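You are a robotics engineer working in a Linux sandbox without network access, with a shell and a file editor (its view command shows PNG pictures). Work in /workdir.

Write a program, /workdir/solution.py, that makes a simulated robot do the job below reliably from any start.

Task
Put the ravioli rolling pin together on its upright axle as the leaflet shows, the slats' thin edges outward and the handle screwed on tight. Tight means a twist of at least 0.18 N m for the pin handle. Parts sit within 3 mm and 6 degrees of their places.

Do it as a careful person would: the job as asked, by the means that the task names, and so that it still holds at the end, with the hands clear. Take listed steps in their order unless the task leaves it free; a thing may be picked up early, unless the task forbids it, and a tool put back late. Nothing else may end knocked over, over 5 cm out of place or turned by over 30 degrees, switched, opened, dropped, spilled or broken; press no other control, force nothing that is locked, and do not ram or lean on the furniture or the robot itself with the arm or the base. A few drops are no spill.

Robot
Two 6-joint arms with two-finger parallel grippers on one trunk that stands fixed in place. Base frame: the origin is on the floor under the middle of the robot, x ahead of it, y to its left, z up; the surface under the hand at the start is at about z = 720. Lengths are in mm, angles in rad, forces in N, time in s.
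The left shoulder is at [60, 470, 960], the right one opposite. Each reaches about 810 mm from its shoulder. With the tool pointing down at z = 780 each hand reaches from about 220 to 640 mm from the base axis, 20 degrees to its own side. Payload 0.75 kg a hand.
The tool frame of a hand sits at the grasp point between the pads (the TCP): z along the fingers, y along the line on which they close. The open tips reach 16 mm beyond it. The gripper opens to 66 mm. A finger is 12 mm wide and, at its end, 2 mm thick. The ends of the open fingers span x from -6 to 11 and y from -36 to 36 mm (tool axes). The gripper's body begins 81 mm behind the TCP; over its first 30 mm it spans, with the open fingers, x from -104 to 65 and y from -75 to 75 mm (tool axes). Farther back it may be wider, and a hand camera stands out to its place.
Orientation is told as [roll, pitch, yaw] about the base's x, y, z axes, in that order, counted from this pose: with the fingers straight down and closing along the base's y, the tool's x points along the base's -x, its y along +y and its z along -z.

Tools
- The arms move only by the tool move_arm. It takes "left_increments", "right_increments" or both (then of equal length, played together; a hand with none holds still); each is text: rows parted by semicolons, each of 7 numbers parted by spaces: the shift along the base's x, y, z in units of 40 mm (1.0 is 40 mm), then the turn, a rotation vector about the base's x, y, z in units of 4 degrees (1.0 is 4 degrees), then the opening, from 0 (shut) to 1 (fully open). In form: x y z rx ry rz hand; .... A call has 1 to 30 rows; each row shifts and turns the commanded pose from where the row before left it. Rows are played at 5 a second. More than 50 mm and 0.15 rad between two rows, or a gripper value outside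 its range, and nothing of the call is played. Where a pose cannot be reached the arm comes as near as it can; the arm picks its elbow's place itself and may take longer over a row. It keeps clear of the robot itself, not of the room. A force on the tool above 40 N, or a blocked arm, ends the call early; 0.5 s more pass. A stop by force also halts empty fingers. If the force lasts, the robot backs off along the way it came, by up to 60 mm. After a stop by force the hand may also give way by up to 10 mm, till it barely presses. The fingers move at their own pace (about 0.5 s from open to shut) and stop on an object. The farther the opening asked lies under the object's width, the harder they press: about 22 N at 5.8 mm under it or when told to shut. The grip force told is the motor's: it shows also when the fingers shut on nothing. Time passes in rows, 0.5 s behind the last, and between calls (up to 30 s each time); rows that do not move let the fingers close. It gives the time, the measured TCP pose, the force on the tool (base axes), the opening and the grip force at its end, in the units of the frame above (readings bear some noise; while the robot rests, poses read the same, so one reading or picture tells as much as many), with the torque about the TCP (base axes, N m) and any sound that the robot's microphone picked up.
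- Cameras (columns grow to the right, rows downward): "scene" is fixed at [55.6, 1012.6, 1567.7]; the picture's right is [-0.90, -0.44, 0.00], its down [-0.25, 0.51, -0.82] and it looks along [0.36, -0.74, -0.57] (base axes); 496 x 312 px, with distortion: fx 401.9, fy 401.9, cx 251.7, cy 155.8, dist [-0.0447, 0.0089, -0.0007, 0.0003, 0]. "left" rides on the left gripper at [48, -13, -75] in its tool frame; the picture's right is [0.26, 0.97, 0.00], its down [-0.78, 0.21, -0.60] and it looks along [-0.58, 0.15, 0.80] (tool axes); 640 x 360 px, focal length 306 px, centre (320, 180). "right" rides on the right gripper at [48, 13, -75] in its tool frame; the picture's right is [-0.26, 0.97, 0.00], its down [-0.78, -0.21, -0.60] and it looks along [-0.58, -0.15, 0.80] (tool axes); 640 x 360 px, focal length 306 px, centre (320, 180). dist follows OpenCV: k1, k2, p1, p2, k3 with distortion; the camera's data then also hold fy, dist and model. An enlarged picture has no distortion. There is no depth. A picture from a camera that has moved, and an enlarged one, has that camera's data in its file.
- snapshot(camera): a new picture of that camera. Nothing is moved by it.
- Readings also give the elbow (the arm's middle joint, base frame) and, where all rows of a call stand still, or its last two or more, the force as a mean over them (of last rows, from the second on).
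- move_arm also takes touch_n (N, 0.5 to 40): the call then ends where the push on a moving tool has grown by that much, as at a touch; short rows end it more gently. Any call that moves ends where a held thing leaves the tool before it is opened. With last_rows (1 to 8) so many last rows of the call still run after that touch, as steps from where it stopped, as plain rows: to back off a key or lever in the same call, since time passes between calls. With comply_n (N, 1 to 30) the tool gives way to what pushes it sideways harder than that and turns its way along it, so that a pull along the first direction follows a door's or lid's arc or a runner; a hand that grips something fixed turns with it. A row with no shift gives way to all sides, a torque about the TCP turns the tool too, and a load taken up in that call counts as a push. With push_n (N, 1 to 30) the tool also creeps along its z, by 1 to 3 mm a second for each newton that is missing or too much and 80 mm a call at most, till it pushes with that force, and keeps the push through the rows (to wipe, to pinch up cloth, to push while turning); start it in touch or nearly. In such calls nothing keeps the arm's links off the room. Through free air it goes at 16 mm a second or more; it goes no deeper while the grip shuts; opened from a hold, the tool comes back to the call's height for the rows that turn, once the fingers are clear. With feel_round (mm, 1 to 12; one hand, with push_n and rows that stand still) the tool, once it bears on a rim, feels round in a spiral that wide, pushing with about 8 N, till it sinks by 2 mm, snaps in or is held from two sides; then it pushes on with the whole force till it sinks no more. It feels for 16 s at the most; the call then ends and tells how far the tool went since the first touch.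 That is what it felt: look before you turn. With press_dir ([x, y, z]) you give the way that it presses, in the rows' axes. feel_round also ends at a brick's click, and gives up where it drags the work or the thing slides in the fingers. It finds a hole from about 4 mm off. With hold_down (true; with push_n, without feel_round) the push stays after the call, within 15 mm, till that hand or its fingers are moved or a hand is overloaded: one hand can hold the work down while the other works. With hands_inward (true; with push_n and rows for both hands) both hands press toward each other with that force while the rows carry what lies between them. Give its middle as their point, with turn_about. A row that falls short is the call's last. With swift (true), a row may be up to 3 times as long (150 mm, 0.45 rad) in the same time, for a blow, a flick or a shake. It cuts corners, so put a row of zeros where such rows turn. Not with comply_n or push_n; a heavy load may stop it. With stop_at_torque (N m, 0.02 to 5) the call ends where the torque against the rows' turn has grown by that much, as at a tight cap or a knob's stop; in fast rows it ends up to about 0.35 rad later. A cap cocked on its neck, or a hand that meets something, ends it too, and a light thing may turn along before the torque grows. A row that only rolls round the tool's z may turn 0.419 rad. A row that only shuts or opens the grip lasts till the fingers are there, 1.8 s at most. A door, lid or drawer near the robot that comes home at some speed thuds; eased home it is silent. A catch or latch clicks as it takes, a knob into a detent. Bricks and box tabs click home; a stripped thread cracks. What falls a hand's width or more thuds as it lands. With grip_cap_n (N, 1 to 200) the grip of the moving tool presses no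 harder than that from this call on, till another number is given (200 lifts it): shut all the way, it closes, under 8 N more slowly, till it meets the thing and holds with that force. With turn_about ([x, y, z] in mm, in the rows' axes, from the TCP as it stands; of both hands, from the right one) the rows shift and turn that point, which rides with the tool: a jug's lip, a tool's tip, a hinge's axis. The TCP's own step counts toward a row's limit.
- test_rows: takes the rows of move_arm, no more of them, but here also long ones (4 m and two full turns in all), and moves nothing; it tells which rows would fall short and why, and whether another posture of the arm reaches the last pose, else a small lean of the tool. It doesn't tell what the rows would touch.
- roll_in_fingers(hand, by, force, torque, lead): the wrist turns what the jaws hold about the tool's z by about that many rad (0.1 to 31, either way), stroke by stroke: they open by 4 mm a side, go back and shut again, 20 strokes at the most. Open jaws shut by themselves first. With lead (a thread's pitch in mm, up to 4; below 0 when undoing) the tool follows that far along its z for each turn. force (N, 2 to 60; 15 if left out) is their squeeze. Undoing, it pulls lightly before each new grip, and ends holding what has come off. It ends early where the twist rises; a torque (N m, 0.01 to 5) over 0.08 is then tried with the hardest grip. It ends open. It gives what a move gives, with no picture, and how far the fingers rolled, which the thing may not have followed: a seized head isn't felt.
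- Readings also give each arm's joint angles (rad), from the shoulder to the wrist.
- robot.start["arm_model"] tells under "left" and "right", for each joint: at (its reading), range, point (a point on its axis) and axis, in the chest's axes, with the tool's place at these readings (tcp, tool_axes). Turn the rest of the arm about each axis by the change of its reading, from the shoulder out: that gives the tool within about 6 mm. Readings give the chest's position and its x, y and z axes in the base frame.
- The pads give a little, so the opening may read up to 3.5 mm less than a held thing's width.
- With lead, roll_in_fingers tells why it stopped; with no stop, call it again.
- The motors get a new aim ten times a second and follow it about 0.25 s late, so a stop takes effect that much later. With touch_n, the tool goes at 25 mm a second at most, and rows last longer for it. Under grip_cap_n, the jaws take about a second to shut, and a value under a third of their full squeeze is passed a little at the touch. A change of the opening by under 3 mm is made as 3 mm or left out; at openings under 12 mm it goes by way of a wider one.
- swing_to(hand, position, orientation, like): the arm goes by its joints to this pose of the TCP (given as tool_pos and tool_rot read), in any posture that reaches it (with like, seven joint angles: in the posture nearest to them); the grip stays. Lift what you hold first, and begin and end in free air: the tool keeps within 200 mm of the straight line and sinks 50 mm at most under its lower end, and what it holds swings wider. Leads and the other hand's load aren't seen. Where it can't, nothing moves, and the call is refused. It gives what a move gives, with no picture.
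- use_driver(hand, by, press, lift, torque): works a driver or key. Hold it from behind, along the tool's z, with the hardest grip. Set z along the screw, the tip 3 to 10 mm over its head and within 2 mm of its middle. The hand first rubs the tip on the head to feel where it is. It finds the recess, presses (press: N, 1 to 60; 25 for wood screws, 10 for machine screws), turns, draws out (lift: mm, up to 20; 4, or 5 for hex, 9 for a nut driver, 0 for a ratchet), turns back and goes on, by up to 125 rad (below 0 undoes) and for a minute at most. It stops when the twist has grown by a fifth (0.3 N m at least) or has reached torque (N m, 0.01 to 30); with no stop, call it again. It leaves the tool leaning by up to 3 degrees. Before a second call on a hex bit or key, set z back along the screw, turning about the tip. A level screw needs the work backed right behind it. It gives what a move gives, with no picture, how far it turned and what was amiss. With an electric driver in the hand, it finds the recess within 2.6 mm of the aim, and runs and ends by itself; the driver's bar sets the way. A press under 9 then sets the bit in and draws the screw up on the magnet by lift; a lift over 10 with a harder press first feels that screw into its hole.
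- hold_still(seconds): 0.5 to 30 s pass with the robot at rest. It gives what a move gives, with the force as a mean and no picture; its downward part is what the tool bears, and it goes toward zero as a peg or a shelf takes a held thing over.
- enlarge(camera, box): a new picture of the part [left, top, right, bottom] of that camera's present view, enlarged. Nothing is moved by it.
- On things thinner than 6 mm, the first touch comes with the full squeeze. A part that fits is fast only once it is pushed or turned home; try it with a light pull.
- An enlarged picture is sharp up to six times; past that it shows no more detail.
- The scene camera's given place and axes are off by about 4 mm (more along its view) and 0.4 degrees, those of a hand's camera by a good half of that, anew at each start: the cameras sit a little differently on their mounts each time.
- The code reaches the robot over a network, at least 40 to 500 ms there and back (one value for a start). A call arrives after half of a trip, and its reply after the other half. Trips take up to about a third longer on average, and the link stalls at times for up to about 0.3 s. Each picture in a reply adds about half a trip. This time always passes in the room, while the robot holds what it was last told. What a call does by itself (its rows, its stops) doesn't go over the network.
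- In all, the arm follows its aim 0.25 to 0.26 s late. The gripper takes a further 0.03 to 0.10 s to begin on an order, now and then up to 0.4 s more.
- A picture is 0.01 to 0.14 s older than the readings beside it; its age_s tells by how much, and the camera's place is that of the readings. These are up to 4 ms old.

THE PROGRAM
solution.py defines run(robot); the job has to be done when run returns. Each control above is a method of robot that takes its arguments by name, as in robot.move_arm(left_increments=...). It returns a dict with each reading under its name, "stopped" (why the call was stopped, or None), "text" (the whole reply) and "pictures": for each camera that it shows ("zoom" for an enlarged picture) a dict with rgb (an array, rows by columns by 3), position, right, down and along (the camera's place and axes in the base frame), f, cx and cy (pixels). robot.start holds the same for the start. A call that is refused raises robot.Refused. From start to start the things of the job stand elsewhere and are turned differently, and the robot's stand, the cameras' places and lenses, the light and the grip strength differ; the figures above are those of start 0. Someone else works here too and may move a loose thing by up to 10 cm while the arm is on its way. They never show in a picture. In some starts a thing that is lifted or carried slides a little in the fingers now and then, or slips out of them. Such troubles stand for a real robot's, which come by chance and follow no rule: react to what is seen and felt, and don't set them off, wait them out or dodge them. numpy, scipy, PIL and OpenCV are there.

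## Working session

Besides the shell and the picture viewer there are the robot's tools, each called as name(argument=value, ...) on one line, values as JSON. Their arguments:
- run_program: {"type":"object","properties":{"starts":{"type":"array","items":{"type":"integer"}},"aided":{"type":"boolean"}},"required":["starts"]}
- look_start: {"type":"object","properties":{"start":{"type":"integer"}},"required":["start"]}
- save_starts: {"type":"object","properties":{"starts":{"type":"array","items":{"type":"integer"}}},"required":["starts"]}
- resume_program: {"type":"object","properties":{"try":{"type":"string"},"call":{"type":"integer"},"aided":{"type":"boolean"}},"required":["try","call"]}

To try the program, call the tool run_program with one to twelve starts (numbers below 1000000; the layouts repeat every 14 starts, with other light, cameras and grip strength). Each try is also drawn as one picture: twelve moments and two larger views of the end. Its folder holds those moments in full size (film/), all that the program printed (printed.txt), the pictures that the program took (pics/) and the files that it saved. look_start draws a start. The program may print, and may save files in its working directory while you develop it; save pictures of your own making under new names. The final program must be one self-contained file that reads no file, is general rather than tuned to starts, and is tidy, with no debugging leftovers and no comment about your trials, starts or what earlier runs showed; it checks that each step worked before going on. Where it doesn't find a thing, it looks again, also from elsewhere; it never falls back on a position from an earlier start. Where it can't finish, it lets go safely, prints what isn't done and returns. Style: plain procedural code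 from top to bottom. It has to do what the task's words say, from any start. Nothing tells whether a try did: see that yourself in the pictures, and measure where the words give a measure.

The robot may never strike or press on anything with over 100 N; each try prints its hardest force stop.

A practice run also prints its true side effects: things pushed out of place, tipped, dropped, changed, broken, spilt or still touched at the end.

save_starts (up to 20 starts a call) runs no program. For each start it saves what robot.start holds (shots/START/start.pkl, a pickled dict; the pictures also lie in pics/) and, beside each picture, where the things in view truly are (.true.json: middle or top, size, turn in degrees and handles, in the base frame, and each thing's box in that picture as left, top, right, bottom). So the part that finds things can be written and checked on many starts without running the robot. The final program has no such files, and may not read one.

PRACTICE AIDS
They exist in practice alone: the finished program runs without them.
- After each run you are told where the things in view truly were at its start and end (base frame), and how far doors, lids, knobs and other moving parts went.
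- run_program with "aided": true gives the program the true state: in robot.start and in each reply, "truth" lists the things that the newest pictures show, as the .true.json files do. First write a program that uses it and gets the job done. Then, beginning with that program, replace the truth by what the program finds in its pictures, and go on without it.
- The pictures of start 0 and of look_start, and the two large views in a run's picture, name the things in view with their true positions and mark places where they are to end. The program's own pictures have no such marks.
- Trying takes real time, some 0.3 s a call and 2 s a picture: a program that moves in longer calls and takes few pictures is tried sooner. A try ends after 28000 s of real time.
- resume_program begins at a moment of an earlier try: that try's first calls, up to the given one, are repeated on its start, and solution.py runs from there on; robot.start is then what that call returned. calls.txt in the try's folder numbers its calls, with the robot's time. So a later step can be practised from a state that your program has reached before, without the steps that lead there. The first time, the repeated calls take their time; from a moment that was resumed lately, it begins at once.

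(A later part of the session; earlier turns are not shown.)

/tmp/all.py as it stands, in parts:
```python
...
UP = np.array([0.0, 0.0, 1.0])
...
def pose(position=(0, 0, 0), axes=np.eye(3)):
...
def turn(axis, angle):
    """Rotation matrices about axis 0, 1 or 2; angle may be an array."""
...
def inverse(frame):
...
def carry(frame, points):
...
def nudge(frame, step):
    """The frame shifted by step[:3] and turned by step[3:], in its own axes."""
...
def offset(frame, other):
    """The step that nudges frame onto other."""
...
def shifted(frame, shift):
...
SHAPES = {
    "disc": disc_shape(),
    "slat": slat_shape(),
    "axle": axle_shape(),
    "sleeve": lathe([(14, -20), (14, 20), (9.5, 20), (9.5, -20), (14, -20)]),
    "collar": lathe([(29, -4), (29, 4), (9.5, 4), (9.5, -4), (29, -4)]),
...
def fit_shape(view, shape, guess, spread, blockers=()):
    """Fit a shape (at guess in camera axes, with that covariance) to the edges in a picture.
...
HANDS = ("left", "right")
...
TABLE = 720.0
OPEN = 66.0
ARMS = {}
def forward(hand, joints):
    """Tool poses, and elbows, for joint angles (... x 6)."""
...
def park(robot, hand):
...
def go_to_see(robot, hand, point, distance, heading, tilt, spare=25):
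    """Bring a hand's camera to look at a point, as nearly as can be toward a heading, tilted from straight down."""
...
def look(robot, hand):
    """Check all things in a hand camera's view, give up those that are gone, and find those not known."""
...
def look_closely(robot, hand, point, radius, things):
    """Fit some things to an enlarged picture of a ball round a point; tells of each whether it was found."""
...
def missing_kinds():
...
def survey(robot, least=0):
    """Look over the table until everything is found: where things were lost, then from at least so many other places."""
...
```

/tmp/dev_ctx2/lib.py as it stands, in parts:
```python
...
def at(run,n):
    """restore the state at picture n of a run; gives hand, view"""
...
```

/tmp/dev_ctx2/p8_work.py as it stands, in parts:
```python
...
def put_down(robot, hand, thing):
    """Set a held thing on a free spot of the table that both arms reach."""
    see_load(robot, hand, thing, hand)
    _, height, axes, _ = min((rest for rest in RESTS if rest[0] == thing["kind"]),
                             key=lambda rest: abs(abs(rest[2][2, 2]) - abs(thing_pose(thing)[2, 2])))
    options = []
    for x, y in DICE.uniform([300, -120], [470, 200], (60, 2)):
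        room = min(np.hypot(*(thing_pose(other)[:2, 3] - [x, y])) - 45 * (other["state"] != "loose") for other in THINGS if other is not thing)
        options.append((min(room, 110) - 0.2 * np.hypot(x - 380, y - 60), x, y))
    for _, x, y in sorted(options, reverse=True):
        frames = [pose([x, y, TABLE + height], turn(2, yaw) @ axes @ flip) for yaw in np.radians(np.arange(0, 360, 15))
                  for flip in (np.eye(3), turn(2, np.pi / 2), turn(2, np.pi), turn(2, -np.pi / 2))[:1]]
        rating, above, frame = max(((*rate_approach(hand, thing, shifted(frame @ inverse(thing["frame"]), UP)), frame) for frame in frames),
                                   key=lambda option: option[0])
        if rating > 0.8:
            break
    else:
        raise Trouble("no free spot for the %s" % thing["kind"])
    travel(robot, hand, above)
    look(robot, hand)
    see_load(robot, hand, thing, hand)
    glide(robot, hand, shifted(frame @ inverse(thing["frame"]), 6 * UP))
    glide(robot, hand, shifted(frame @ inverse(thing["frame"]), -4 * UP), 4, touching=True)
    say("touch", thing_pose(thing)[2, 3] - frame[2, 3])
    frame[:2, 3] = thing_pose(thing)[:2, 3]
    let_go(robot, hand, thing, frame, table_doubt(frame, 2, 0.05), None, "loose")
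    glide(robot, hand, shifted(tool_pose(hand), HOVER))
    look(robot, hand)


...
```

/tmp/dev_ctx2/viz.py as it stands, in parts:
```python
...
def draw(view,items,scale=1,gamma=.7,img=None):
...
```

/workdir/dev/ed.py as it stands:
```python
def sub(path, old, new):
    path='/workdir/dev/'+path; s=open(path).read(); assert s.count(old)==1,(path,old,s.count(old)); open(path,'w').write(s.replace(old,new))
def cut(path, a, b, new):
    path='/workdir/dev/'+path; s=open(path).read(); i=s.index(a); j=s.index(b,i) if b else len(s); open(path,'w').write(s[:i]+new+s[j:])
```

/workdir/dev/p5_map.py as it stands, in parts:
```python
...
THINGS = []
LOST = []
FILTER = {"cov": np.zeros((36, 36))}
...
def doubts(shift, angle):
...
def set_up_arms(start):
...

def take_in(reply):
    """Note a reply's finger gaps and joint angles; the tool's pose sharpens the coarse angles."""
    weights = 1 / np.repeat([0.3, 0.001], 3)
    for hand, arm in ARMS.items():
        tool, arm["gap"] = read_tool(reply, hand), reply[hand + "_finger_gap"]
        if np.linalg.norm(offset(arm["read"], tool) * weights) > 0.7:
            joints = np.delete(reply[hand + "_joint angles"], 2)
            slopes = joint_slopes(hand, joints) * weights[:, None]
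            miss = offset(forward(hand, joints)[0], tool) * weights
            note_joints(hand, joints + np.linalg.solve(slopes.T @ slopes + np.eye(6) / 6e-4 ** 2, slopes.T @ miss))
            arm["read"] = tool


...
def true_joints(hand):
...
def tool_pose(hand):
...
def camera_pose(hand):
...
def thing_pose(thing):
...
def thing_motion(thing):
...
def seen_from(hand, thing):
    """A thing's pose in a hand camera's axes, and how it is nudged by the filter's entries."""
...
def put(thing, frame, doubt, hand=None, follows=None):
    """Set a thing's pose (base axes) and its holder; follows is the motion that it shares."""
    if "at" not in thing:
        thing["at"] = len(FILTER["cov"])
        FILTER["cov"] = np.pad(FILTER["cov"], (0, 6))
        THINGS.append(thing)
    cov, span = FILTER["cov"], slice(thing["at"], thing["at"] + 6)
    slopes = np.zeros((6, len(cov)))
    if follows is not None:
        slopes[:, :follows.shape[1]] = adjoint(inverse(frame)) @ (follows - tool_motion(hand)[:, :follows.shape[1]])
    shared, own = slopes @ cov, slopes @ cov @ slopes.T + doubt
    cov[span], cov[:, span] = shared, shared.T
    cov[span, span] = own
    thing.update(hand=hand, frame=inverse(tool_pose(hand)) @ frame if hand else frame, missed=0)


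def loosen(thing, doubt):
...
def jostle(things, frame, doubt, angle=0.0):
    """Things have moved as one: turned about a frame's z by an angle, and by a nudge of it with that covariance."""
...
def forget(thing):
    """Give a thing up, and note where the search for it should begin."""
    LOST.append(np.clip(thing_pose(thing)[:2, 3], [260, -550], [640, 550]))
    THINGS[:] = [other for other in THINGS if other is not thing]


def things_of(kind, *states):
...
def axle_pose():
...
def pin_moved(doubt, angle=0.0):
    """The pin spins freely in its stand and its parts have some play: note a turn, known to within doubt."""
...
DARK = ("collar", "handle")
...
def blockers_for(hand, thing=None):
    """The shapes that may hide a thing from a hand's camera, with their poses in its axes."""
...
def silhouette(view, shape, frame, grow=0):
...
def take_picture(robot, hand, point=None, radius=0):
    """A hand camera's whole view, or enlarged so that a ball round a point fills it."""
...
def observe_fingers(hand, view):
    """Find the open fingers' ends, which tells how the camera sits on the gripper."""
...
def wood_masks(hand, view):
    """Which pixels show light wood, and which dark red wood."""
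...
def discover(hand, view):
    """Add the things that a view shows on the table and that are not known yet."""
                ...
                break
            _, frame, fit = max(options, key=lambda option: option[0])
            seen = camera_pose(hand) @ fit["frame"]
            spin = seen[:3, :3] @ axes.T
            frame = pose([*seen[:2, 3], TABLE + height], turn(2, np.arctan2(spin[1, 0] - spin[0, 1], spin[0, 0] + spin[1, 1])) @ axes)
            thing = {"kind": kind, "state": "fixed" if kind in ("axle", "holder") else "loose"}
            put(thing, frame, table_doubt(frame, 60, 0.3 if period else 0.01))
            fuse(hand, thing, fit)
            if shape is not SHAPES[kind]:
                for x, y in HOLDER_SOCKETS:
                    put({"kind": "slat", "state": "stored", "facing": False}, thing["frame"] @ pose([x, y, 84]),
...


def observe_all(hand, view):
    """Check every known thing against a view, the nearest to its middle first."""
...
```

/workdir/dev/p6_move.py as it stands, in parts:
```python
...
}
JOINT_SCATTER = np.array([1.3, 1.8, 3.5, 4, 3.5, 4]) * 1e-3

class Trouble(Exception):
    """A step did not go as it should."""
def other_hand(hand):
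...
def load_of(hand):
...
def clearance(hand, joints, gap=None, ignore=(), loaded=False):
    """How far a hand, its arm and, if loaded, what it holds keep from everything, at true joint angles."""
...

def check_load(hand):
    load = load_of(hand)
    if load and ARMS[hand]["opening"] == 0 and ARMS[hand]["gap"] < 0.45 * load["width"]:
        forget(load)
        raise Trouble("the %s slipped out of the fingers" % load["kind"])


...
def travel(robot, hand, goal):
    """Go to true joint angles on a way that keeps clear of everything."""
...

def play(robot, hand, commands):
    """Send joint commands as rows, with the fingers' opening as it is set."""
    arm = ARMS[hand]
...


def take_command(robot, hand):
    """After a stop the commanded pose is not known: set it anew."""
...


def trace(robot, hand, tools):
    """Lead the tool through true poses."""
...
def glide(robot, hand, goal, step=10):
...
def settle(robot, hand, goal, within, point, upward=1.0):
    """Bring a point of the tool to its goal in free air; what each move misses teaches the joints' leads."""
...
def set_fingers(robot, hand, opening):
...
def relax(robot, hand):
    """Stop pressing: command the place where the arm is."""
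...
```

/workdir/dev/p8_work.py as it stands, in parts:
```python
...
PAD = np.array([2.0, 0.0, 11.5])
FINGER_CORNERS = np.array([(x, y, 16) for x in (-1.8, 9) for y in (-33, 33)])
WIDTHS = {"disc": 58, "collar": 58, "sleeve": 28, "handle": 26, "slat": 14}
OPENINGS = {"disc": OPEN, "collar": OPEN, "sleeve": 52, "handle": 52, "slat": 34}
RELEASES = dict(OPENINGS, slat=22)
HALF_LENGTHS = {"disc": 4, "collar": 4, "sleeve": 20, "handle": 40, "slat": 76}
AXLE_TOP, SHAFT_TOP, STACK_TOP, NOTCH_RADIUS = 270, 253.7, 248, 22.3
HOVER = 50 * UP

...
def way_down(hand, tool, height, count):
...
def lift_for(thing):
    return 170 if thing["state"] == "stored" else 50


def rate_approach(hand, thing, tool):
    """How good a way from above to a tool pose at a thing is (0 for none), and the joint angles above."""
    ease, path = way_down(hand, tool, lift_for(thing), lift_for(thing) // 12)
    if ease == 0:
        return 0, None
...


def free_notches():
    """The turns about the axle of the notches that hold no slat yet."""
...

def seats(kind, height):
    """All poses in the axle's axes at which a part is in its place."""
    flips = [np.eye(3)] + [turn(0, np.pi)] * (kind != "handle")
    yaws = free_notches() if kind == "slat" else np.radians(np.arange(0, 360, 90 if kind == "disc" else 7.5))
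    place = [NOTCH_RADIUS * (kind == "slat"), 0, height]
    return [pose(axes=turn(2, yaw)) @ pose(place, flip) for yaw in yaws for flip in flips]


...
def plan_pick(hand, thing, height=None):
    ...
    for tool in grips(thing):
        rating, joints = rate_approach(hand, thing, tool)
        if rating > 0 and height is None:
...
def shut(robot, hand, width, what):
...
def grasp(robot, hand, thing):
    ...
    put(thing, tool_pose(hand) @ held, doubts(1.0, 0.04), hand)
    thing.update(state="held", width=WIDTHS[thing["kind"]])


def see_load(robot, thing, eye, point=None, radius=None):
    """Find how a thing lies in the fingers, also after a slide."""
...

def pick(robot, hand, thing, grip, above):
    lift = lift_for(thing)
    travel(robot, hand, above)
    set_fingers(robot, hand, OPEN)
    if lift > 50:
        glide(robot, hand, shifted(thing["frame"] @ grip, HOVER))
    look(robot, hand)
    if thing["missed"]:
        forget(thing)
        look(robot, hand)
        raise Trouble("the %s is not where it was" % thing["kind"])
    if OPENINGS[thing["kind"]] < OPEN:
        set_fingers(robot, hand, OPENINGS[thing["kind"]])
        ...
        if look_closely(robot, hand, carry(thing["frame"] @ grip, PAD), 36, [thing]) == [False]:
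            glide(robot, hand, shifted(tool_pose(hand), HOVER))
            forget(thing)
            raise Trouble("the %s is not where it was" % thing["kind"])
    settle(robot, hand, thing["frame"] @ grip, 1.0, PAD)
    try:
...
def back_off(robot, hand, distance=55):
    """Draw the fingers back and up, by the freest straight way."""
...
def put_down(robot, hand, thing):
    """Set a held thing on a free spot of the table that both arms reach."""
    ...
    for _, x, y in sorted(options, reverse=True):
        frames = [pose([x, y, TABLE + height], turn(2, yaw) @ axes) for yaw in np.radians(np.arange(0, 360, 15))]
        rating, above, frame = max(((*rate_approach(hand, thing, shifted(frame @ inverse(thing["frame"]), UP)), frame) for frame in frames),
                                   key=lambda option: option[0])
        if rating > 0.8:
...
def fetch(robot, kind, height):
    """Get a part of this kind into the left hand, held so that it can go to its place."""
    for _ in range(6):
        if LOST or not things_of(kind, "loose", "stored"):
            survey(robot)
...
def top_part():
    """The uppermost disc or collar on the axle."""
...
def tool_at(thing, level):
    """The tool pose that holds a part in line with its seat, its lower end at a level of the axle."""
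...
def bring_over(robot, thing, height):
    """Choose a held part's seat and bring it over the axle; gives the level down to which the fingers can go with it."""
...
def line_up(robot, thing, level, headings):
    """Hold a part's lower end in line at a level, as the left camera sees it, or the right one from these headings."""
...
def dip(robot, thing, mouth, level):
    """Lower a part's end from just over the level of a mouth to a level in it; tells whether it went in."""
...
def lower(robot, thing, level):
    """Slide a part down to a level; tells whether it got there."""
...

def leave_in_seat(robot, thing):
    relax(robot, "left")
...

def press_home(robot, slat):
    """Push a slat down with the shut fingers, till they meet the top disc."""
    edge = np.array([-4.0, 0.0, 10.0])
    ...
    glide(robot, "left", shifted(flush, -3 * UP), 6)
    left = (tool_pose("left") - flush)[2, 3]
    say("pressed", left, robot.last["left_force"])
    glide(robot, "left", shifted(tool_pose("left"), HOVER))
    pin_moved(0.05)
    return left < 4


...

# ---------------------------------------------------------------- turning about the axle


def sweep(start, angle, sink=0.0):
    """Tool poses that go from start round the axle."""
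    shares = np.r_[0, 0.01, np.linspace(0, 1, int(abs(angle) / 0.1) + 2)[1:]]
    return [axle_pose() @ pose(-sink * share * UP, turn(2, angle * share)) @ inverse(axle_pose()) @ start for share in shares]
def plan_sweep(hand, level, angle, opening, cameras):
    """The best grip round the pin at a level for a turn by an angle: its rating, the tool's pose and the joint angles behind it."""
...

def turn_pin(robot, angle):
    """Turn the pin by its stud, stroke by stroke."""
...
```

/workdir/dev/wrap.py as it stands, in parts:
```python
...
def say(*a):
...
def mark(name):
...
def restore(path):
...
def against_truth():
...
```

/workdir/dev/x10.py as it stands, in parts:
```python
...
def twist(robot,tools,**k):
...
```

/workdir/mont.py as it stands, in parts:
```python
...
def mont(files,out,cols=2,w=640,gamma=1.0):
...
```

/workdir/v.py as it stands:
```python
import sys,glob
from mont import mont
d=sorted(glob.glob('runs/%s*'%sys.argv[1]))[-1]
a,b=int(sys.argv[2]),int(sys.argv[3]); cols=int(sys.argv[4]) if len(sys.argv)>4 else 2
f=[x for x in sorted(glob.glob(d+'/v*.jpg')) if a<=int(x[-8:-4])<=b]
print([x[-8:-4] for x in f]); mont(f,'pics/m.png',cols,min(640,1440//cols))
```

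```bash
cd /workdir
python3 - <<'E'
exec(open('/workdir/dev/ed.py').read())
# ---- rows that are too long are split; refusals become troubles
cut('p6_move.py','def play(robot, hand, commands):','def take_command','''def steps_between(hand, commands):
    """The tool's shifts and turns (base axes) from each command to the next."""
    tools = forward(hand, commands)[0]
    turns = Rotation.from_matrix(tools[1:, :3, :3] @ tools[:-1, :3, :3].transpose(0, 2, 1)).as_rotvec()
    return np.diff(tools[:, :3, 3], axis=0), turns


def play(robot, hand, commands):
    """Send joint commands as rows, with the fingers' opening as it is set."""
    arm = ARMS[hand]
    way = np.vstack([arm["command"], commands])
    shifts, turns = steps_between(hand, way)
    counts = np.maximum(np.linalg.norm(shifts, axis=1) / 40, np.linalg.norm(turns, axis=1) / 0.12).astype(int) + 1
    commands = np.vstack([np.linspace(last, ahead, count + 1)[1:] for last, ahead, count in zip(way, way[1:], counts)])
    for first in range(0, len(commands), 30):
        shifts, turns = steps_between(hand, np.vstack([arm["command"], commands[first:first + 30]]))
        rows = np.c_[shifts / 40, np.degrees(turns) / 4, np.full(len(turns), arm["opening"] / OPEN)]
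        try:
            reply = robot.move_arm(**{hand + "_increments": "; ".join(" ".join("%.5f" % value for value in row) for row in rows)})
        except robot.Refused as refusal:
            raise Trouble("the %s arm can't go on: %s" % (hand, refusal))
        finish_move(reply, hand, commands[first:first + 30][-1])


''')
sub('p6_move.py','''def check_load(hand):
    load = load_of(hand)
    if load and ARMS[hand]["opening"] == 0 and ARMS[hand]["gap"] < 0.45 * load["width"]:
        forget(load)
        raise Trouble("the %s slipped out of the fingers" % load["kind"])
''','''def finish_move(reply, hand, command):
    """Take in a move's reply, and see that it ran to its end and that the hand still has its load."""
    arm, load = ARMS[hand], load_of(hand)
    take_in(reply)
    arm["command"], arm["twist"] = None if reply["stopped"] else command, reply[hand + "_ft_torque"][2]
    if load and arm["gap"] < 0.45 * WIDTHS[load["kind"]]:
        forget(load)
        raise Trouble("the %s slipped out of the fingers" % load["kind"])
    if reply["stopped"]:
        raise Trouble("the %s arm was stopped: %s" % (hand, reply["stopped"]))
''')
sub('p6_move.py','''    take_in(reply)
    ARMS[hand]["command"] = None if reply["stopped"] else command
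    check_load(hand)
    if reply["stopped"]:
        raise Trouble("the %s arm was stopped: %s" % (hand, reply["stopped"]))
''','''    finish_move(reply, hand, command)
''')
sub('p8_work.py','''WIDTHS = {"disc": 58, "collar": 58, "sleeve": 28, "handle": 26, "slat": 14}
''','')
sub('p6_move.py','''JOINT_SCATTER =''','''WIDTHS = {"disc": 58, "collar": 58, "sleeve": 28, "handle": 26, "slat": 14}
JOINT_SCATTER =''')
sub('p8_work.py','''    thing.update(state="held", width=WIDTHS[thing["kind"]])
''','''    thing["state"] = "held"
''')
# ---- holder found anew always gets four candidate slats
sub('p5_map.py','''            if shape is not SHAPES[kind]:
''','''            if kind == "holder":
''')
sub('p5_map.py','''    THINGS[:] = [other for other in THINGS if other is not thing]
''','''    THINGS[:] = [other for other in THINGS if other is not thing]
    thing["state"] = "lost"
''')
sub('p5_map.py','''        FILTER["cov"] = np.pad(FILTER["cov"], (0, 6))
        THINGS.append(thing)
''','''        FILTER["cov"] = np.pad(FILTER["cov"], (0, 6))
    THINGS[:] = [other for other in THINGS if other is not thing] + [thing]
''')
sub('p8_work.py','''def pick(robot, hand, thing, grip, above):
''','''def give_up_place(thing):
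    """A thing is not where it was: forget it, and for a slat in the holder all of the holder."""
    for gone in things_of("holder") + things_of("slat", "stored") if thing["state"] == "stored" else [thing]:
        forget(gone)
    raise Trouble("the %s is not where it was" % thing["kind"])


def pick(robot, hand, thing, grip, above):
''')
sub('p8_work.py','''        forget(thing)
        look(robot, hand)
        raise Trouble("the %s is not where it was" % thing["kind"])
''','''        glide(robot, hand, shifted(thing["frame"] @ grip, lift * UP))
        give_up_place(thing)
''')
sub('p8_work.py','''            glide(robot, hand, shifted(tool_pose(hand), HOVER))
            forget(thing)
            raise Trouble("the %s is not where it was" % thing["kind"])
''','''            glide(robot, hand, shifted(tool_pose(hand), lift * UP))
            give_up_place(thing)
''')
sub('p8_work.py','''    return 170 if thing["state"] == "stored" else 50
''','''    """How far a thing must rise to be free of the holder, the axle or the table."""
    if thing["state"] == "stored":
        return 170
    place = carry(inverse(axle_pose()), thing_pose(thing)[:3, 3])
    return max(50, (np.hypot(*place[:2]) < 40) * (AXLE_TOP + 20 + HALF_LENGTHS[thing["kind"]] - place[2]))
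''')
sub('p8_work.py','''    ease, path = way_down(hand, tool, lift_for(thing), lift_for(thing) // 12)
''','''    ease, path = way_down(hand, tool, lift, int(lift / 12))
''')
sub('p8_work.py','def rate_approach(hand, thing, tool):','def rate_approach(hand, thing, tool, lift):')
sub('p8_work.py','rating, joints = rate_approach(hand, thing, tool)','rating, joints = rate_approach(hand, thing, tool, lift_for(thing))')
sub('p8_work.py','''    lift = lift_for(thing)
    travel''','''    lift, stored = lift_for(thing), thing["state"] == "stored"
    travel''')
sub('p8_work.py','''    if lift > 50:
        holder =''','''    if stored:
        holder =''')
sub('p8_work.py','''        frames = [pose([x, y, TABLE + height], turn(2, yaw) @ axes) for yaw in np.radians(np.arange(0, 360, 15))]
        rating, above, frame = max(((*rate_approach(hand, thing, shifted(frame @ inverse(thing["frame"]), UP)), frame) for frame in frames),
''','''        frames = [pose([x, y, TABLE + height], turn(2, yaw) @ axes @ flip)
                  for yaw in np.radians(np.arange(0, 360, 15)) for flip in flips(thing["kind"])]
        rating, above, frame = max(((*rate_approach(hand, thing, shifted(frame @ inverse(thing["frame"]), UP), 50), frame) for frame in frames),
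''')
sub('p8_work.py','''def seats(kind, height):
    """All poses in the axle's axes at which a part is in its place."""
    flips = [np.eye(3)] + [turn(0, np.pi)] * (kind != "handle")
''','''def flips(kind):
    """The turns end for end after which a part looks the same."""
    return [np.eye(3)] + [turn(0, np.pi)] * (kind != "handle")


def seats(kind, height):
    """All poses in the axle's axes at which a part is in its place."""
''')
sub('p8_work.py','for yaw in yaws for flip in flips]','for yaw in yaws for flip in flips(kind)]')
sub('p8_work.py','''    for _ in range(6):
        if LOST or''','''    if load_of("left"):
        return load_of("left")
    for _ in range(6):
        if LOST or''')
cut('p8_work.py','def leave_in_seat','def press_home','''def note_seated(thing, lift=0.0):
    """Put a part on the map at its seat, or so far over it; it counts as missed till a picture shows it."""
    put(thing, axle_pose() @ shifted(thing["seat"], lift * UP), doubts([0.3, 0.3, 0.5], [0.01, 0.01, 0.02]),
        follows=thing_motion(things_of("axle")[0]))
    thing.update(state="placed", missed=1)


def leave_in_seat(robot, thing, lift=0.0):
    relax(robot, "left")
    note_seated(thing, lift)
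    set_fingers(robot, "left", RELEASES[thing["kind"]])
    pin_moved(0.05)


def thread_on(robot, thing, height):
    """Lower a held disc, sleeve or collar down the axle to its height."""
    see_load(robot, thing, "left")
    lowest = bring_over(robot, thing, height)
    for _ in range(4):
        glide(robot, "left", tool_at(thing, AXLE_TOP + 10))
        line_up(robot, thing, AXLE_TOP + 3, [])
        if dip(robot, thing, SHAFT_TOP, max(SHAFT_TOP - 10, lowest)) and lower(robot, thing, lowest):
            leave_in_seat(robot, thing)
            back_off(robot, "left")
            look(robot, "left")
            return
    raise Trouble("the %s won't go down the axle" % thing["kind"])


''')
sub('p8_work.py','''    left = (tool_pose("left") - flush)[2, 3]
    say("pressed", left, robot.last["left_force"])
    glide(robot, "left", shifted(tool_pose("left"), HOVER))
    pin_moved(0.05)
    return left < 4
''','''    proud = (tool_pose("left") - flush)[2, 3]
    say("pressed", proud, robot.last["left_force"])
    glide(robot, "left", shifted(tool_pose("left"), HOVER))
    pin_moved(0.05)
    return proud < 4.5
''')
cut('p8_work.py','''            press_home(robot, slat)
            look''','# ---------------------------------------------------------------- turning about','''            if press_home(robot, slat):
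                look(robot, "right")
            return
        headings.reverse()
    raise Trouble("the slat won't go into its notch")


def stand_on_stud(robot, handle, height):
    """Lower the held handle over the stud, till it stands on the thread."""
    see_load(robot, handle, "left")
    bring_over(robot, handle, height)
    headings = [0.1, 1.4]
    for _ in range(5):
        glide(robot, "left", tool_at(handle, AXLE_TOP + 10))
        line_up(robot, handle, AXLE_TOP + 4, headings)
        if dip(robot, handle, AXLE_TOP, AXLE_TOP - 6):
            leave_in_seat(robot, handle, THREAD)
            back_off(robot, "left")
            look(robot, "right")
            return
        headings.reverse()
    raise Trouble("the handle won't go over the stud")


def search_axle(robot, thing):
    """Look along the axle for a part that was let go or lost there. Where it hangs over its seat, it is loose again."""
    kind, seat, options = thing["kind"], thing["seat"], []
    forget(thing)
    lifts = np.arange(0, AXLE_TOP + HALF_LENGTHS[kind] - seat[2, 3] + 1, 5) if kind != "handle" else [THREAD]
    for hand, heading in (("left", -0.5), ("right", 0.5)):
        park(robot, other_hand(hand))
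        go_to_see(robot, hand, carry(axle_pose(), [0, 0, seat[2, 3] / 2 + 140]), 250, heading, 1.1, 60)
        view = look(robot, hand)
        colour, blockers = wood_masks(hand, view)[kind in DARK], blockers_for(hand)
        for lift in lifts:
            guess = seen_from(hand, {"hand": None, "frame": axle_pose() @ shifted(seat, lift * UP)})[0]
            fit = fit_shape(view, SHAPES[kind], guess, doubts([1.5, 1.5, 2.5], [0.03, 0.03, 0.05 if kind == "slat" else 0.2]), blockers)
            if fit and fit["share"] > 0.62 and colour[silhouette(view, SHAPES[kind], fit["frame"])].mean() > 0.6:
                options.append((fit["share"], camera_pose(hand) @ fit["frame"]))
        if options:
            break
    else:
        raise Trouble("the %s is not on the axle" % kind)
    frame = max(options, key=lambda option: option[0])[1]
    lift = carry(inverse(axle_pose()), frame[:3, 3])[2] - seat[2, 3]
    say("search_axle", kind, lift, [round(option[0], 2) for option in options])
    if lift > lifts[0] + 3.5:
        put(thing, frame, doubts(1.5, 0.04))
        thing["state"] = "loose"
        raise Trouble("the %s hangs over its place" % kind)
    note_seated(thing, lifts[0])


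''')
sub('p8_work.py','''AXLE_TOP, SHAFT_TOP, STACK_TOP, NOTCH_RADIUS = 270, 253.7, 248, 22.3
''','''AXLE_TOP, SHAFT_TOP, STACK_TOP, NOTCH_RADIUS, THREAD = 270, 253.7, 248, 22.3, 7.3
''')
cut('p8_work.py','def turn_pin(robot, angle):',None,'''def reach_round(robot, hand, level, angle, opening, cameras):
    """Put a hand's open fingers round the pin at a level, ready for a turn by an angle; gives the tool's pose."""
    start, behind = plan_sweep(hand, level, angle, opening, cameras)
    travel(robot, hand, behind)
    set_fingers(robot, hand, opening)
    before = axle_pose()
    for back in (35, 0):
        look(robot, hand)
        start, before = shifted(start, carry(axle_pose(), [0, 0, level]) - carry(before, [0, 0, level])), axle_pose()
        settle(robot, hand, nudge(start, [0, 0, -back, 0, 0, 0]), 1.5, PAD)
    return start


def let_go(robot, hand, opening):
    """Open the fingers that hold the pin and draw them straight back."""
    relax(robot, hand)
    set_fingers(robot, hand, opening)
    glide(robot, hand, nudge(tool_pose(hand), [0, 0, -60, 0, 0, 0]))


def turn_with(robot, hand, start, angle):
    """Take the gripped pin round by an angle."""
    before = tool_pose(hand)
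    trace(robot, hand, sweep(start, angle))
    pin_moved(0.05, Rotation.from_matrix(tool_pose(hand)[:3, :3] @ before[:3, :3].T).as_rotvec()[2])


def turn_pin(robot, angle):
    """Turn the pin by its stud, stroke by stroke."""
    strokes = int(abs(angle) / 0.9) + 1
    park(robot, "right")
    start = reach_round(robot, "left", STUD_GRIP, angle / strokes, 40, [True])
    for stroke in range(strokes):
        if stroke:
            set_fingers(robot, "left", 40)
            trace(robot, "left", sweep(start, angle / strokes)[::-1])
            settle(robot, "left", start, 2, PAD)
        shut(robot, "left", 7.5, "stud")
        turn_with(robot, "left", start, angle / strokes)
    let_go(robot, "left", 40)
    if not all(look_closely(robot, "left", carry(axle_pose(), [0, 0, 250]), 40, [top_part()])):
        pin_moved(0.3)
        look_closely(robot, "left", carry(axle_pose(), [0, 0, 250]), 40, [top_part()])
        raise Trouble("the pin did not turn as it should")


def pin_yaw():
    return np.arctan2(axle_pose()[1, 0], axle_pose()[0, 0])


def turn_to(yaw):
    """The shortest turn that gives the pin a yaw."""
    return (yaw - pin_yaw() + np.pi) % (2 * np.pi) - np.pi


def face_pin(robot, yaws):
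    """Turn the pin to about the handiest of these yaws."""
    for _ in range(5):
        angle = min((turn_to(yaw) for yaw in yaws), key=lambda angle: abs(angle - 0.3))
        if abs(angle) < 0.25:
            return
        turn_pin(robot, np.clip(angle, -1.75, 1.75))
    raise Trouble("the pin won't turn")


# ---------------------------------------------------------------- screwing the handle on


def hold_pin(robot, yaw):
    """Take the pin by its flange with the right hand, and hold it at a yaw."""
    look(robot, "right")
    angle = np.clip(turn_to(yaw), -0.5, 0.5)
    start = reach_round(robot, "right", FLANGE_GRIP, angle, OPEN, [True, False])
    shut(robot, "right", WIDTHS["disc"], "pin")
    turn_with(robot, "right", start, np.clip(turn_to(yaw), angle - 0.1, angle + 0.1))
    jostle(things_of("axle") + things_of(None, "placed"), axle_pose(), doubts(0.2, [0.008, 0.008, 0.01]))


def stroke(robot, start, angle, pieces=1, gripping=True):
    """Turn the handle by an angle and come back open. Gives the torque read after each piece of the way."""
    torques, tools = [], sweep(start, angle, 2)
    settle(robot, "left", start, 3, PAD)
    if gripping:
        shut(robot, "left", WIDTHS["handle"], "handle")
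    for piece in np.array_split(np.array(tools), pieces):
        trace(robot, "left", piece)
        torques.append(ARMS["left"]["twist"])
    set_fingers(robot, "left", OPENINGS["handle"])
    trace(robot, "left", tools[::-1])
    return np.array(torques)


def handle_height(robot, handle, start):
    """How far the handle is over its seat, seen from where the strokes begin."""
    settle(robot, "left", start, 2, PAD)
    loosen(handle, doubts([0.1, 0.1, 1.5], 0.002))
    jostle(things_of("axle") + things_of(None, "placed"), axle_pose(), doubts(0, [0.004, 0.004, 0]))
    if not all(look_closely(robot, "left", handle["frame"][:3, 3] + 10 * UP, 45, [handle])):
        raise Trouble("the handle is not to be seen on the stud")
    return (inverse(axle_pose()) @ handle["frame"] - handle["seat"])[2, 3]


def screw_on(robot, yaw):
    """Hold the pin at a yaw and turn the handle till it is down and the fingers slip on it; gives the twist.

    The arm's own friction is taken off the torque by a stroke with open fingers.
    """
    handle = things_of("handle", "placed")[0]
    hold_pin(robot, yaw)
    start = nudge(reach_round(robot, "left", HANDLE_GRIP, STROKE, OPENINGS["handle"], [False]), [0, 0, 4, 0, 0, 0])
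    height = handle_height(robot, handle, start)
    for _ in range(14):
        for _ in range(3):
            stroke(robot, start, STROKE)
        before, height = height, handle_height(robot, handle, start)
        say("height", height, against_truth())
        if before - height > 0.5 or height > 3:
            continue
        twists = stroke(robot, start, STROKE, 8) - stroke(robot, start, STROKE, 8, False)
        say("twists", (100 * twists).round(), robot.last["right_ft_torque"])
        if np.sort(twists)[-4:].mean() > TIGHT:
            return np.sort(twists)[-4:].mean()
    raise Trouble("the handle does not get tight")
''')
sub('p8_work.py','''# ---------------------------------------------------------------- turning about the axle

''','''# ---------------------------------------------------------------- turning about the axle

FLANGE_GRIP, STUD_GRIP, HANDLE_GRIP = 94, 263, 305
STROKE, TIGHT = -1.6, 0.18

''')
open('/workdir/dev/p9_run.py','w').write('''

# ---------------------------------------------------------------- the job

PARTS = [("disc", 100), ("sleeve", 124), ("disc", 148), ("sleeve", 172), ("disc", 196), ("sleeve", 220), ("disc", 244),
         ("slat", 172), ("slat", 172), ("slat", 172), ("slat", 172), ("collar", 252), ("handle", 296)]
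NOTCH_BEARING = np.radians(190)


def get_ready(robot):
    """Find the cameras' mounts and all things; gives the yaw at which the axle stands."""
    for hand in HANDS:
        view = take_picture(robot, hand)
        observe_fingers(hand, view)
        observe_all(hand, view)
        discover(hand, view)
    for hand in HANDS:
        park(robot, hand)
    survey(robot, 6)
    say(missing_kinds(), against_truth())
    if not things_of("axle") or not things_of("holder"):
        raise Trouble("the axle or the slat holder is not to be found")
    park(robot, "right")
    go_to_see(robot, "left", carry(axle_pose(), [0, 0, 230]), 150, -0.5, 0.8)
    look(robot, "left")
    look_closely(robot, "left", carry(axle_pose(), [0, 0, 230]), 45, things_of("axle"))
    say("home", np.degrees(pin_yaw()))
    mark("surveyed")
    return pin_yaw()


def get_clear(robot, hand):
    """Bring a hand into free air: lift what it carries, or else open it and draw it back."""
    if load_of(hand):
        set_fingers(robot, hand, 0)
        glide(robot, hand, shifted(tool_pose(hand), (lift_for(load_of(hand)) - 15) * UP))
    elif clearance(hand, true_joints(hand)) < 15:
        relax(robot, hand)
        set_fingers(robot, hand, min(ARMS[hand]["gap"] + 16, OPEN))
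        back_off(robot, hand)


def fit_part(robot, kind, height, home):
    """Fetch a part, put it in its place and see that it is there."""
    if not load_of("left") and kind in ("slat", "collar"):
        face_pin(robot, [NOTCH_BEARING - yaw for yaw in free_notches()] or [home])
    thing = fetch(robot, kind, height)
    try:
        {"slat": slide_in, "handle": stand_on_stud}.get(kind, thread_on)(robot, thing, height)
    except Trouble as trouble:
        say("TROUBLE at the axle", trouble)
        if thing["state"] == "held" or "seat" not in thing:
            raise
        get_clear(robot, "left")
    if thing["state"] == "lost" or thing["missed"]:
        search_axle(robot, thing)
    say(against_truth())
    mark("part%d" % len(things_of(None, "placed")))


def persist(robot, step, *arguments):
    """Do a step. After a trouble, get the hands clear and begin it anew, every other time with a new grip."""
    for attempt in range(9):
        try:
            for hand in HANDS * (attempt > 0):
                get_clear(robot, hand)
                if load_of(hand) and (hand == "right" or attempt % 2 == 0):
                    put_down(robot, hand, load_of(hand))
            return step(robot, *arguments)
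        except Trouble as trouble:
            say("TROUBLE", trouble)
            last = trouble
    raise last


def withdraw(robot):
    """Leave both hands empty and clear of everything."""
    for hand in HANDS:
        if load_of(hand):
            put_down(robot, hand, load_of(hand))
        get_clear(robot, hand)
    for hand in HANDS:
        park(robot, hand)


def run(robot):
    set_up_arms(robot.start)
    try:
        home = persist(robot, get_ready)
        for kind, height in PARTS:
            persist(robot, fit_part, kind, height, home)
        print("The pin is together; its handle is tight at %.2f N m." % persist(robot, screw_on, home))
    except Trouble as trouble:
        left_over = [kind for kind, _ in PARTS[len(things_of(None, "placed")):]]
        print("Not done: %s, because %s." % (", ".join(left_over + ["tightening the handle"]), trouble))
    try:
        persist(robot, withdraw)
    except Trouble as trouble:
        print("The hands are not clear: %s." % trouble)
''')
E
cat > dev/x11.py <<'E'
def dev_run(robot):
    restore('/workdir/runs/018_start0/state_handle.pkl')
    h=load_of('left')
    stand_on_stud(robot,h,296); say(h['missed'],against_truth()); mark('stood')
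    say(screw_on(robot,pin_yaw()+np.radians(9)))
    withdraw(robot)
E
./build.sh dev dev/x11.py; grep -n "MARK\|home" runs/018_start0/say.txt
```

```text
1958 solution.py
7:[910 1599s] MARK home
25:[946 1658s] MARK collar
33:[962 1686s] MARK handle
41:[977 1710s] MARK lined
```

resume_program(try="018_start0", call=962, aided=true)

```text
start 0: the program ran to its end; ended at 1776 s after 53 calls; force stops 0; side effects: rv axle is still touched; rv disc1 is still touched; picture: runs/025_start0/film.png
truly, at the start (base frame, mm): notched disc middle [579.0, -175.0, 724.0], turned 169.0 degrees; spacer sleeve middle [251.0, 324.0, 740.0], turned 158.0 degrees; notched disc middle [343.0, -105.0, 724.0], turned 101.0 degrees; spacer sleeve middle [562.0, 340.0, 740.0], turned -32.0 degrees; notched disc middle [329.0, -289.0, 724.0], turned -2.0 degrees; spacer sleeve middle [676.0, 270.0, 740.0], turned 97.0 degrees; notched disc middle [476.0, -106.0, 724.0], turned -47.0 degrees; long slat middle [477.0, 208.0, 804.0], turned -180.0 degrees; long slat middle [533.0, 208.0, 804.0], turned -180.0 degrees; long slat middle [477.0, 152.0, 804.0], turned -180.0 degrees; long slat middle [533.0, 152.0, 804.0], turned -180.0 degrees; end collar middle [670.0, 119.0, 724.0], turned 34.0 degrees; pin handle middle [351.0, 142.0, 734.0], turned 177.0 degrees; pin axle middle [535.0, 20.0, 859.0], turned -90.0 degrees; slat holder middle [505.0, 180.0, 747.0], turned -90.0 degrees
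truly, at the end (base frame, mm): notched disc middle [532.0, 18.0, 964.0], turned 180.0 degrees; spacer sleeve middle [533.0, 19.0, 892.0], turned 31.0 degrees; notched disc middle [534.0, 19.0, 820.0], turned 179.0 degrees; spacer sleeve middle [533.0, 19.0, 844.0], turned 44.0 degrees; notched disc middle [533.0, 19.0, 916.0], turned 0.0 degrees; spacer sleeve middle [532.0, 18.0, 940.0], turned 64.0 degrees; notched disc middle [533.0, 19.0, 868.0], turned 0.0 degrees; long slat middle [511.0, 19.0, 892.0], turned -180.0 degrees; long slat middle [555.0, 19.0, 892.0], turned 0.0 degrees; long slat middle [533.0, -4.0, 892.0], turned -90.0 degrees; long slat middle [533.0, 41.0, 892.0], turned 90.0 degrees; end collar middle [532.0, 18.0, 972.0], turned -2.0 degrees; pin handle middle [531.0, 18.0, 1023.0], turned 91.0 degrees; pin axle middle [534.0, 19.0, 859.0], turned -90.0 degrees; slat holder middle [504.0, 180.0, 747.0], turned -90.0 degrees; leaflet middle [829.0, 121.0, 853.0], turned -90.0 degrees
[1015 1775s]   obs l handle placed False share 0.34 313 [ -3.8   3.3 -10.2] [-0.4 -0.4  0. ]
[1015 1775s] Traceback (most recent call last):
  File "solution.py", line 1949, in run
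    try: (dev_run if 'dev_run' in globals() else _run)(robot)
         ~~~~~~~~~~~~~~~~~~~~~~~~~~~~~~~~~~~~~~~~~~~~~^^^^^^^
  File "solution.py", line 1957, in dev_run
    say(screw_on(robot,pin_yaw()+np.radians(9)))
        ~~~~~~~~^^^^^^^^^^^^^^^^^^^^^^^^^^^^^^^
  File "solution.py", line 1765, in screw_on
    height = handle_height(robot, handle, start)
  File "solution.py", line 1753, in handle_height
    raise Trouble("the handle is not to be seen on the stud")
<run_path>.Trouble: the handle is not to be seen on the stud

[1015 1775s] cpu 3.80
```

```bash
cd /workdir && grep -v 'gap handle\|settle' runs/025_start0/say.txt | cut -c1-250; grep -c settle runs/025_start0/say.txt
```

```text
[963 0s]   obs l handle held True share 0.96 234 [-0.4 -0.   0.2] [ 0.2  0.3 -0.2]
[963 0s] seat 2.25 0.00 [0.4 0.8 1.  1.7 1.3 1.3]
[972 1701s]   obs r handle held True share 0.99 252 [1.3 0.3 0.4] [ 0.1 -0.2 -0.1]
[972 1701s]   obs r collar placed True share 0.68 240 [ 0.3 -0.4 -0.9] [-0.5  0.4 -0.2]
[978 1711s]   obs r handle held True share 0.84 321 [ 1.5 -0.9  1.6] [0.2 0.1 0.7]
[978 1711s]   obs r collar placed True share 0.71 213 [-0.5 -0.6 -0.2] [1.  0.2 0.3]
[981 1718s] dip 270 264 265.27 [ 0.2  0.6 -0.5 -0.3 -0.1 -0.2] [7.5, -3.1, 0.0]
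[985 1724s]   obs r axle fixed False share 0.41 32 [-0.1  0.   0.4] [-0.2  0.8  0. ]
[985 1724s] 0 dis[-1,2,2] sle[-1,2,1] dis[-1,2,0] sle[0,2,1] dis[-1,2,1] sle[-1,2,2] dis[-1,2,0] sla[-1,2,0] sla[-1,2,1] sla[0,2,0] sla[-3,1,0] col[-2,1,1] han[-2,2,1] axl[-1,2,0] hol[0,3,-1]
[985 1724s] MARK stood
[986 1724s]   obs r axle fixed False share 0.32 34 [-0.1  0.   0.4] [-0.1  0.8  0.1]
[1001 1752s] gap pin 56.90 22.20
[1015 1775s]   obs l handle placed False share 0.34 313 [ -3.8   3.3 -10.2] [-0.4 -0.4  0. ]
[1015 1775s] Traceback (most recent call last):
  File "solution.py", line 1949, in run
    try: (dev_run if 'dev_run' in globals() else _run)(robot)
         ~~~~~~~~~~~~~~~~~~~~~~~~~~~~~~~~~~~~~~~~~~~~~^^^^^^^
  File "solution.py", line 1957, in dev_run
    say(screw_on(robot,pin_yaw()+np.radians(9)))
        ~~~~~~~~^^^^^^^^^^^^^^^^^^^^^^^^^^^^^^^
  File "solution.py", line 1765, in screw_on
    height = handle_height(robot, handle, start)
  File "solution.py", line 1753, in handle_height
    raise Trouble("the handle is not to be seen on the stud")
<run_path>.Trouble: the handle is not to be seen on the stud

[1015 1775s] cpu 3.80
8
```

```bash
cd /workdir && ls -ld --time-style=full-iso runs/0[12]* | cut -c24-; ls -l --time-style=full-iso dev/x*.py | cut -c24-; python3 v.py 025 985 1060 3
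```

```text
t  4096 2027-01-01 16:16:20.169221115 +0000 runs/010_start0
t  4096 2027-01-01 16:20:32.029230321 +0000 runs/011_start0
t 12288 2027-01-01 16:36:52.421266153 +0000 runs/012_start0
t  4096 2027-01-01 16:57:27.009311276 +0000 runs/013_start0
t  4096 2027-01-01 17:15:10.161350134 +0000 runs/014_start0
t  4096 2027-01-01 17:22:19.937365842 +0000 runs/015_start0
t  4096 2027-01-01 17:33:41.601390756 +0000 runs/016_start0
t  4096 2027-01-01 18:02:43.073454405 +0000 runs/017_start0
t  4096 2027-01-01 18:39:58.969536126 +0000 runs/018_start0
t  4096 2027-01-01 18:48:02.873553812 +0000 runs/019_start0
t  4096 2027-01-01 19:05:31.941592154 +0000 runs/020_start0
t  4096 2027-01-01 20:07:18.497727626 +0000 runs/021_start0
t  4096 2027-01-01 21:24:30.649896927 +0000 runs/022_start0
t  4096 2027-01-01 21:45:57.933943977 +0000 runs/023_start0
t  4096 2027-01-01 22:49:45.166083859 +0000 runs/024_start0
t  4096 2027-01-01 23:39:28.482192897 +0000 runs/025_start0
t  967 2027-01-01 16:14:48.158748873 +0000 dev/x1.py
t 2006 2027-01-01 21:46:31.788236664 +0000 dev/x10.py
t  248 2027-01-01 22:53:03.966091125 +0000 dev/x11.py
t 1001 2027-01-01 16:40:42.846983176 +0000 dev/x2.py
t  977 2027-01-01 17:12:42.274098930 +0000 dev/x3.py
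t 2654 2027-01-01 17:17:13.377242121 +0000 dev/x4.py
t  372 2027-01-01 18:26:54.018176555 +0000 dev/x5.py
t 1079 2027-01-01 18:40:37.761537543 +0000 dev/x6.py
t 1877 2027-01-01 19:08:02.533551510 +0000 dev/x7.py
t 1497 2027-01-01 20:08:33.352783876 +0000 dev/x8.py
t 2004 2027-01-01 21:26:11.837900626 +0000 dev/x9.py
['0985', '0986', '0992', '0996', '1009', '1011', '1015']
```

View /workdir/pics/m.png

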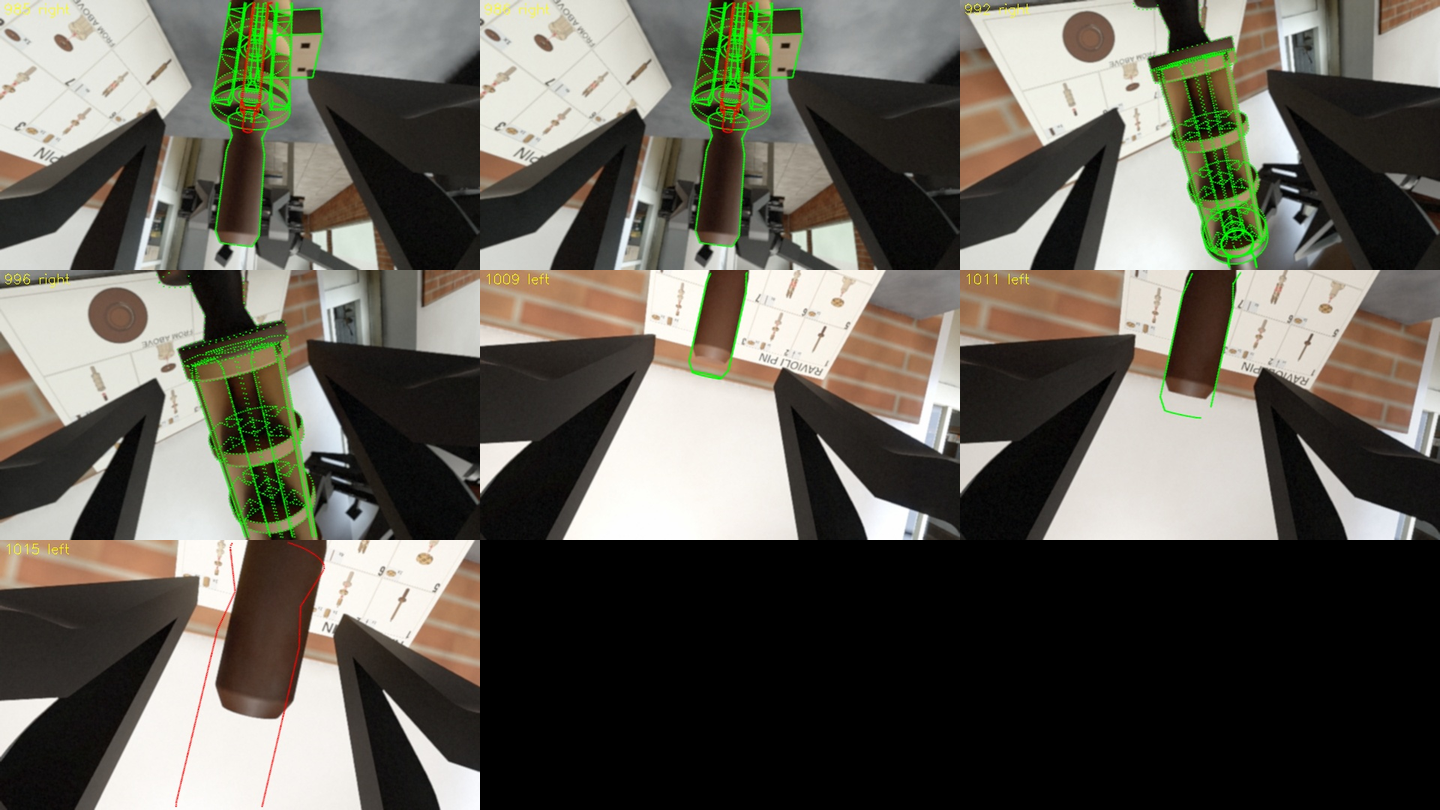

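```bash
cd /workdir && for r in 012 017 021 025; do echo == $r; ls -l --time-style=full-iso runs/${r}_start0/v*.jpg | awk '{print substr($7,1,8), substr($9,length($9)-7,4)}' | awk 'NR%6==1' | tr '\n' ';'; echo; done; head -5 runs/021_start0/calls.txt | cut -c1-200; tail -3 runs/021_start0/calls.txt | cut -c1-200; uptime; nproc
```

```text
== 012
16:21:13 0001;16:21:41 0015;16:22:19 0044;16:23:50 0086;16:24:54 0123;16:26:18 0170;16:27:21 0204;16:28:12 0232;16:29:11 0264;16:29:48 0283;16:30:38 0317;16:31:42 0363;16:32:52 0398;16:33:29 0430;16:34:07 0452;16:35:41 0498;
== 017
17:50:50 0708;17:52:58 0744;17:53:53 0773;17:57:10 0817;17:58:10 0852;18:01:20 0893;
== 021
19:09:01 0985;19:16:55 1018;19:28:33 1074;19:39:01 1126;19:48:51 1178;19:58:53 1230;
== 025
23:33:51 0963;23:35:00 0992;
1 0.3 s snapshot
2 3.8 s snapshot
3 9.7 s swing_to
4 11.5 s swing_to
5 13.3 s swing_to
1276 2404.9 s move_arm
1277 2406.7 s move_arm
1278 2408.5 s move_arm
 23:41:05 up  9:45,  0 users,  load average: 0.07, 0.05, 0.01
2
```

```bash
cd /workdir && for r in runs/008_* runs/009_*; do echo $r; ls -l --time-style=full-iso $r $r/pics | awk 'NF>8{print substr($7,1,8), $9}' | sort | sed -n '1,2p;$p'; done; python3 - <<'E'
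import re,collections
for run in ('025_start0',):
    L=[l.split() for l in open('/workdir/runs/%s/calls.txt'%run)]
    t=0; c=collections.Counter(); n=collections.Counter()
    for l in L:
        c[l[3]]+=float(l[1])-t; n[l[3]]+=1; t=float(l[1])
    print({k:(n[k],round(v)) for k,v in c.items()})
E
```

```text
runs/008_start0
00:00:00 000_left.json
00:00:00 000_left.png
15:35:33 film
runs/008_start4
00:00:00 000_left.json
00:00:00 000_left.png
15:35:07 film
runs/008_start8
00:00:00 000_left.json
00:00:00 000_left.png
15:34:56 film
runs/009_start0
00:00:00 000_left.json
00:00:00 000_left.png
16:14:24 film
runs/009_start7
00:00:00 000_left.json
00:00:00 000_left.png
16:13:52 film
{'snapshot': (61, 35), 'swing_to': (210, 413), 'move_arm': (618, 1258), 'enlarge': (126, 69)}
```

```bash
cd /workdir
cat > dev/t16.py <<'E'
exec(open('/workdir/dev/lib.py').read())
np.set_printoptions(precision=1,suppress=True)
full=SHAPES['handle']; bare=dict(full,edges=full['edges'][full['edges'][:,:2,2].min(axis=1)<30])
ims=[]
for run,n in (('025',1009),('021',1002),('020',1013),('021',1004)):
    try: h,v=at(run,n)
    except Exception as e: print(e); continue
    t=things_of('handle')[0]; g,S=seen_from(h,t); sp=S@FILTER['cov']@S.T+doubts(.15,.004)
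    print(run,n,'sd',np.sqrt(np.diag(sp))[:3])
    d=[]
    for sh,c in ((full,(255,0,0)),(bare,(0,255,0))):
        f=fit_shape(v,sh,g,sp,blockers_for(h,t)); print('  ',round(f['share'],2),f['count'],t['frame'][:3,:3]@offset(g,f['frame'])[:3]); d.append((sh,f['frame'],c))
    ims.append(draw(v,d+[(full,g,(0,0,255))]))
mont(ims,'pics/m.png',2,640)
E
ls runs/021_start0/v100*.jpg; python3 dev/t16.py
```

```text
runs/021_start0/v1002.jpg
runs/021_start0/v1004.jpg
025 1009 sd [4.3 3.9 3.2]
   0.64 276 [ 3.   0.3 -3.2]
   0.86 154 [-4.1 -1.2 -5.1]
021 1002 sd [2.7 1.9 3.1]
   0.86 281 [3.6 1.4 0.2]
   1.0 327 [ 4.1  1.5 -0.6]
020 1013 sd [2.8 1.9 3.2]
   0.86 294 [3.7 7.5 0.6]
   1.0 260 [ 4.5  7.6 -1. ]
021 1004 sd [0.9 0.9 1.2]
   1.0 270 [0.5 0.3 0.8]
   1.0 328 [0.8 0.3 0. ]
```

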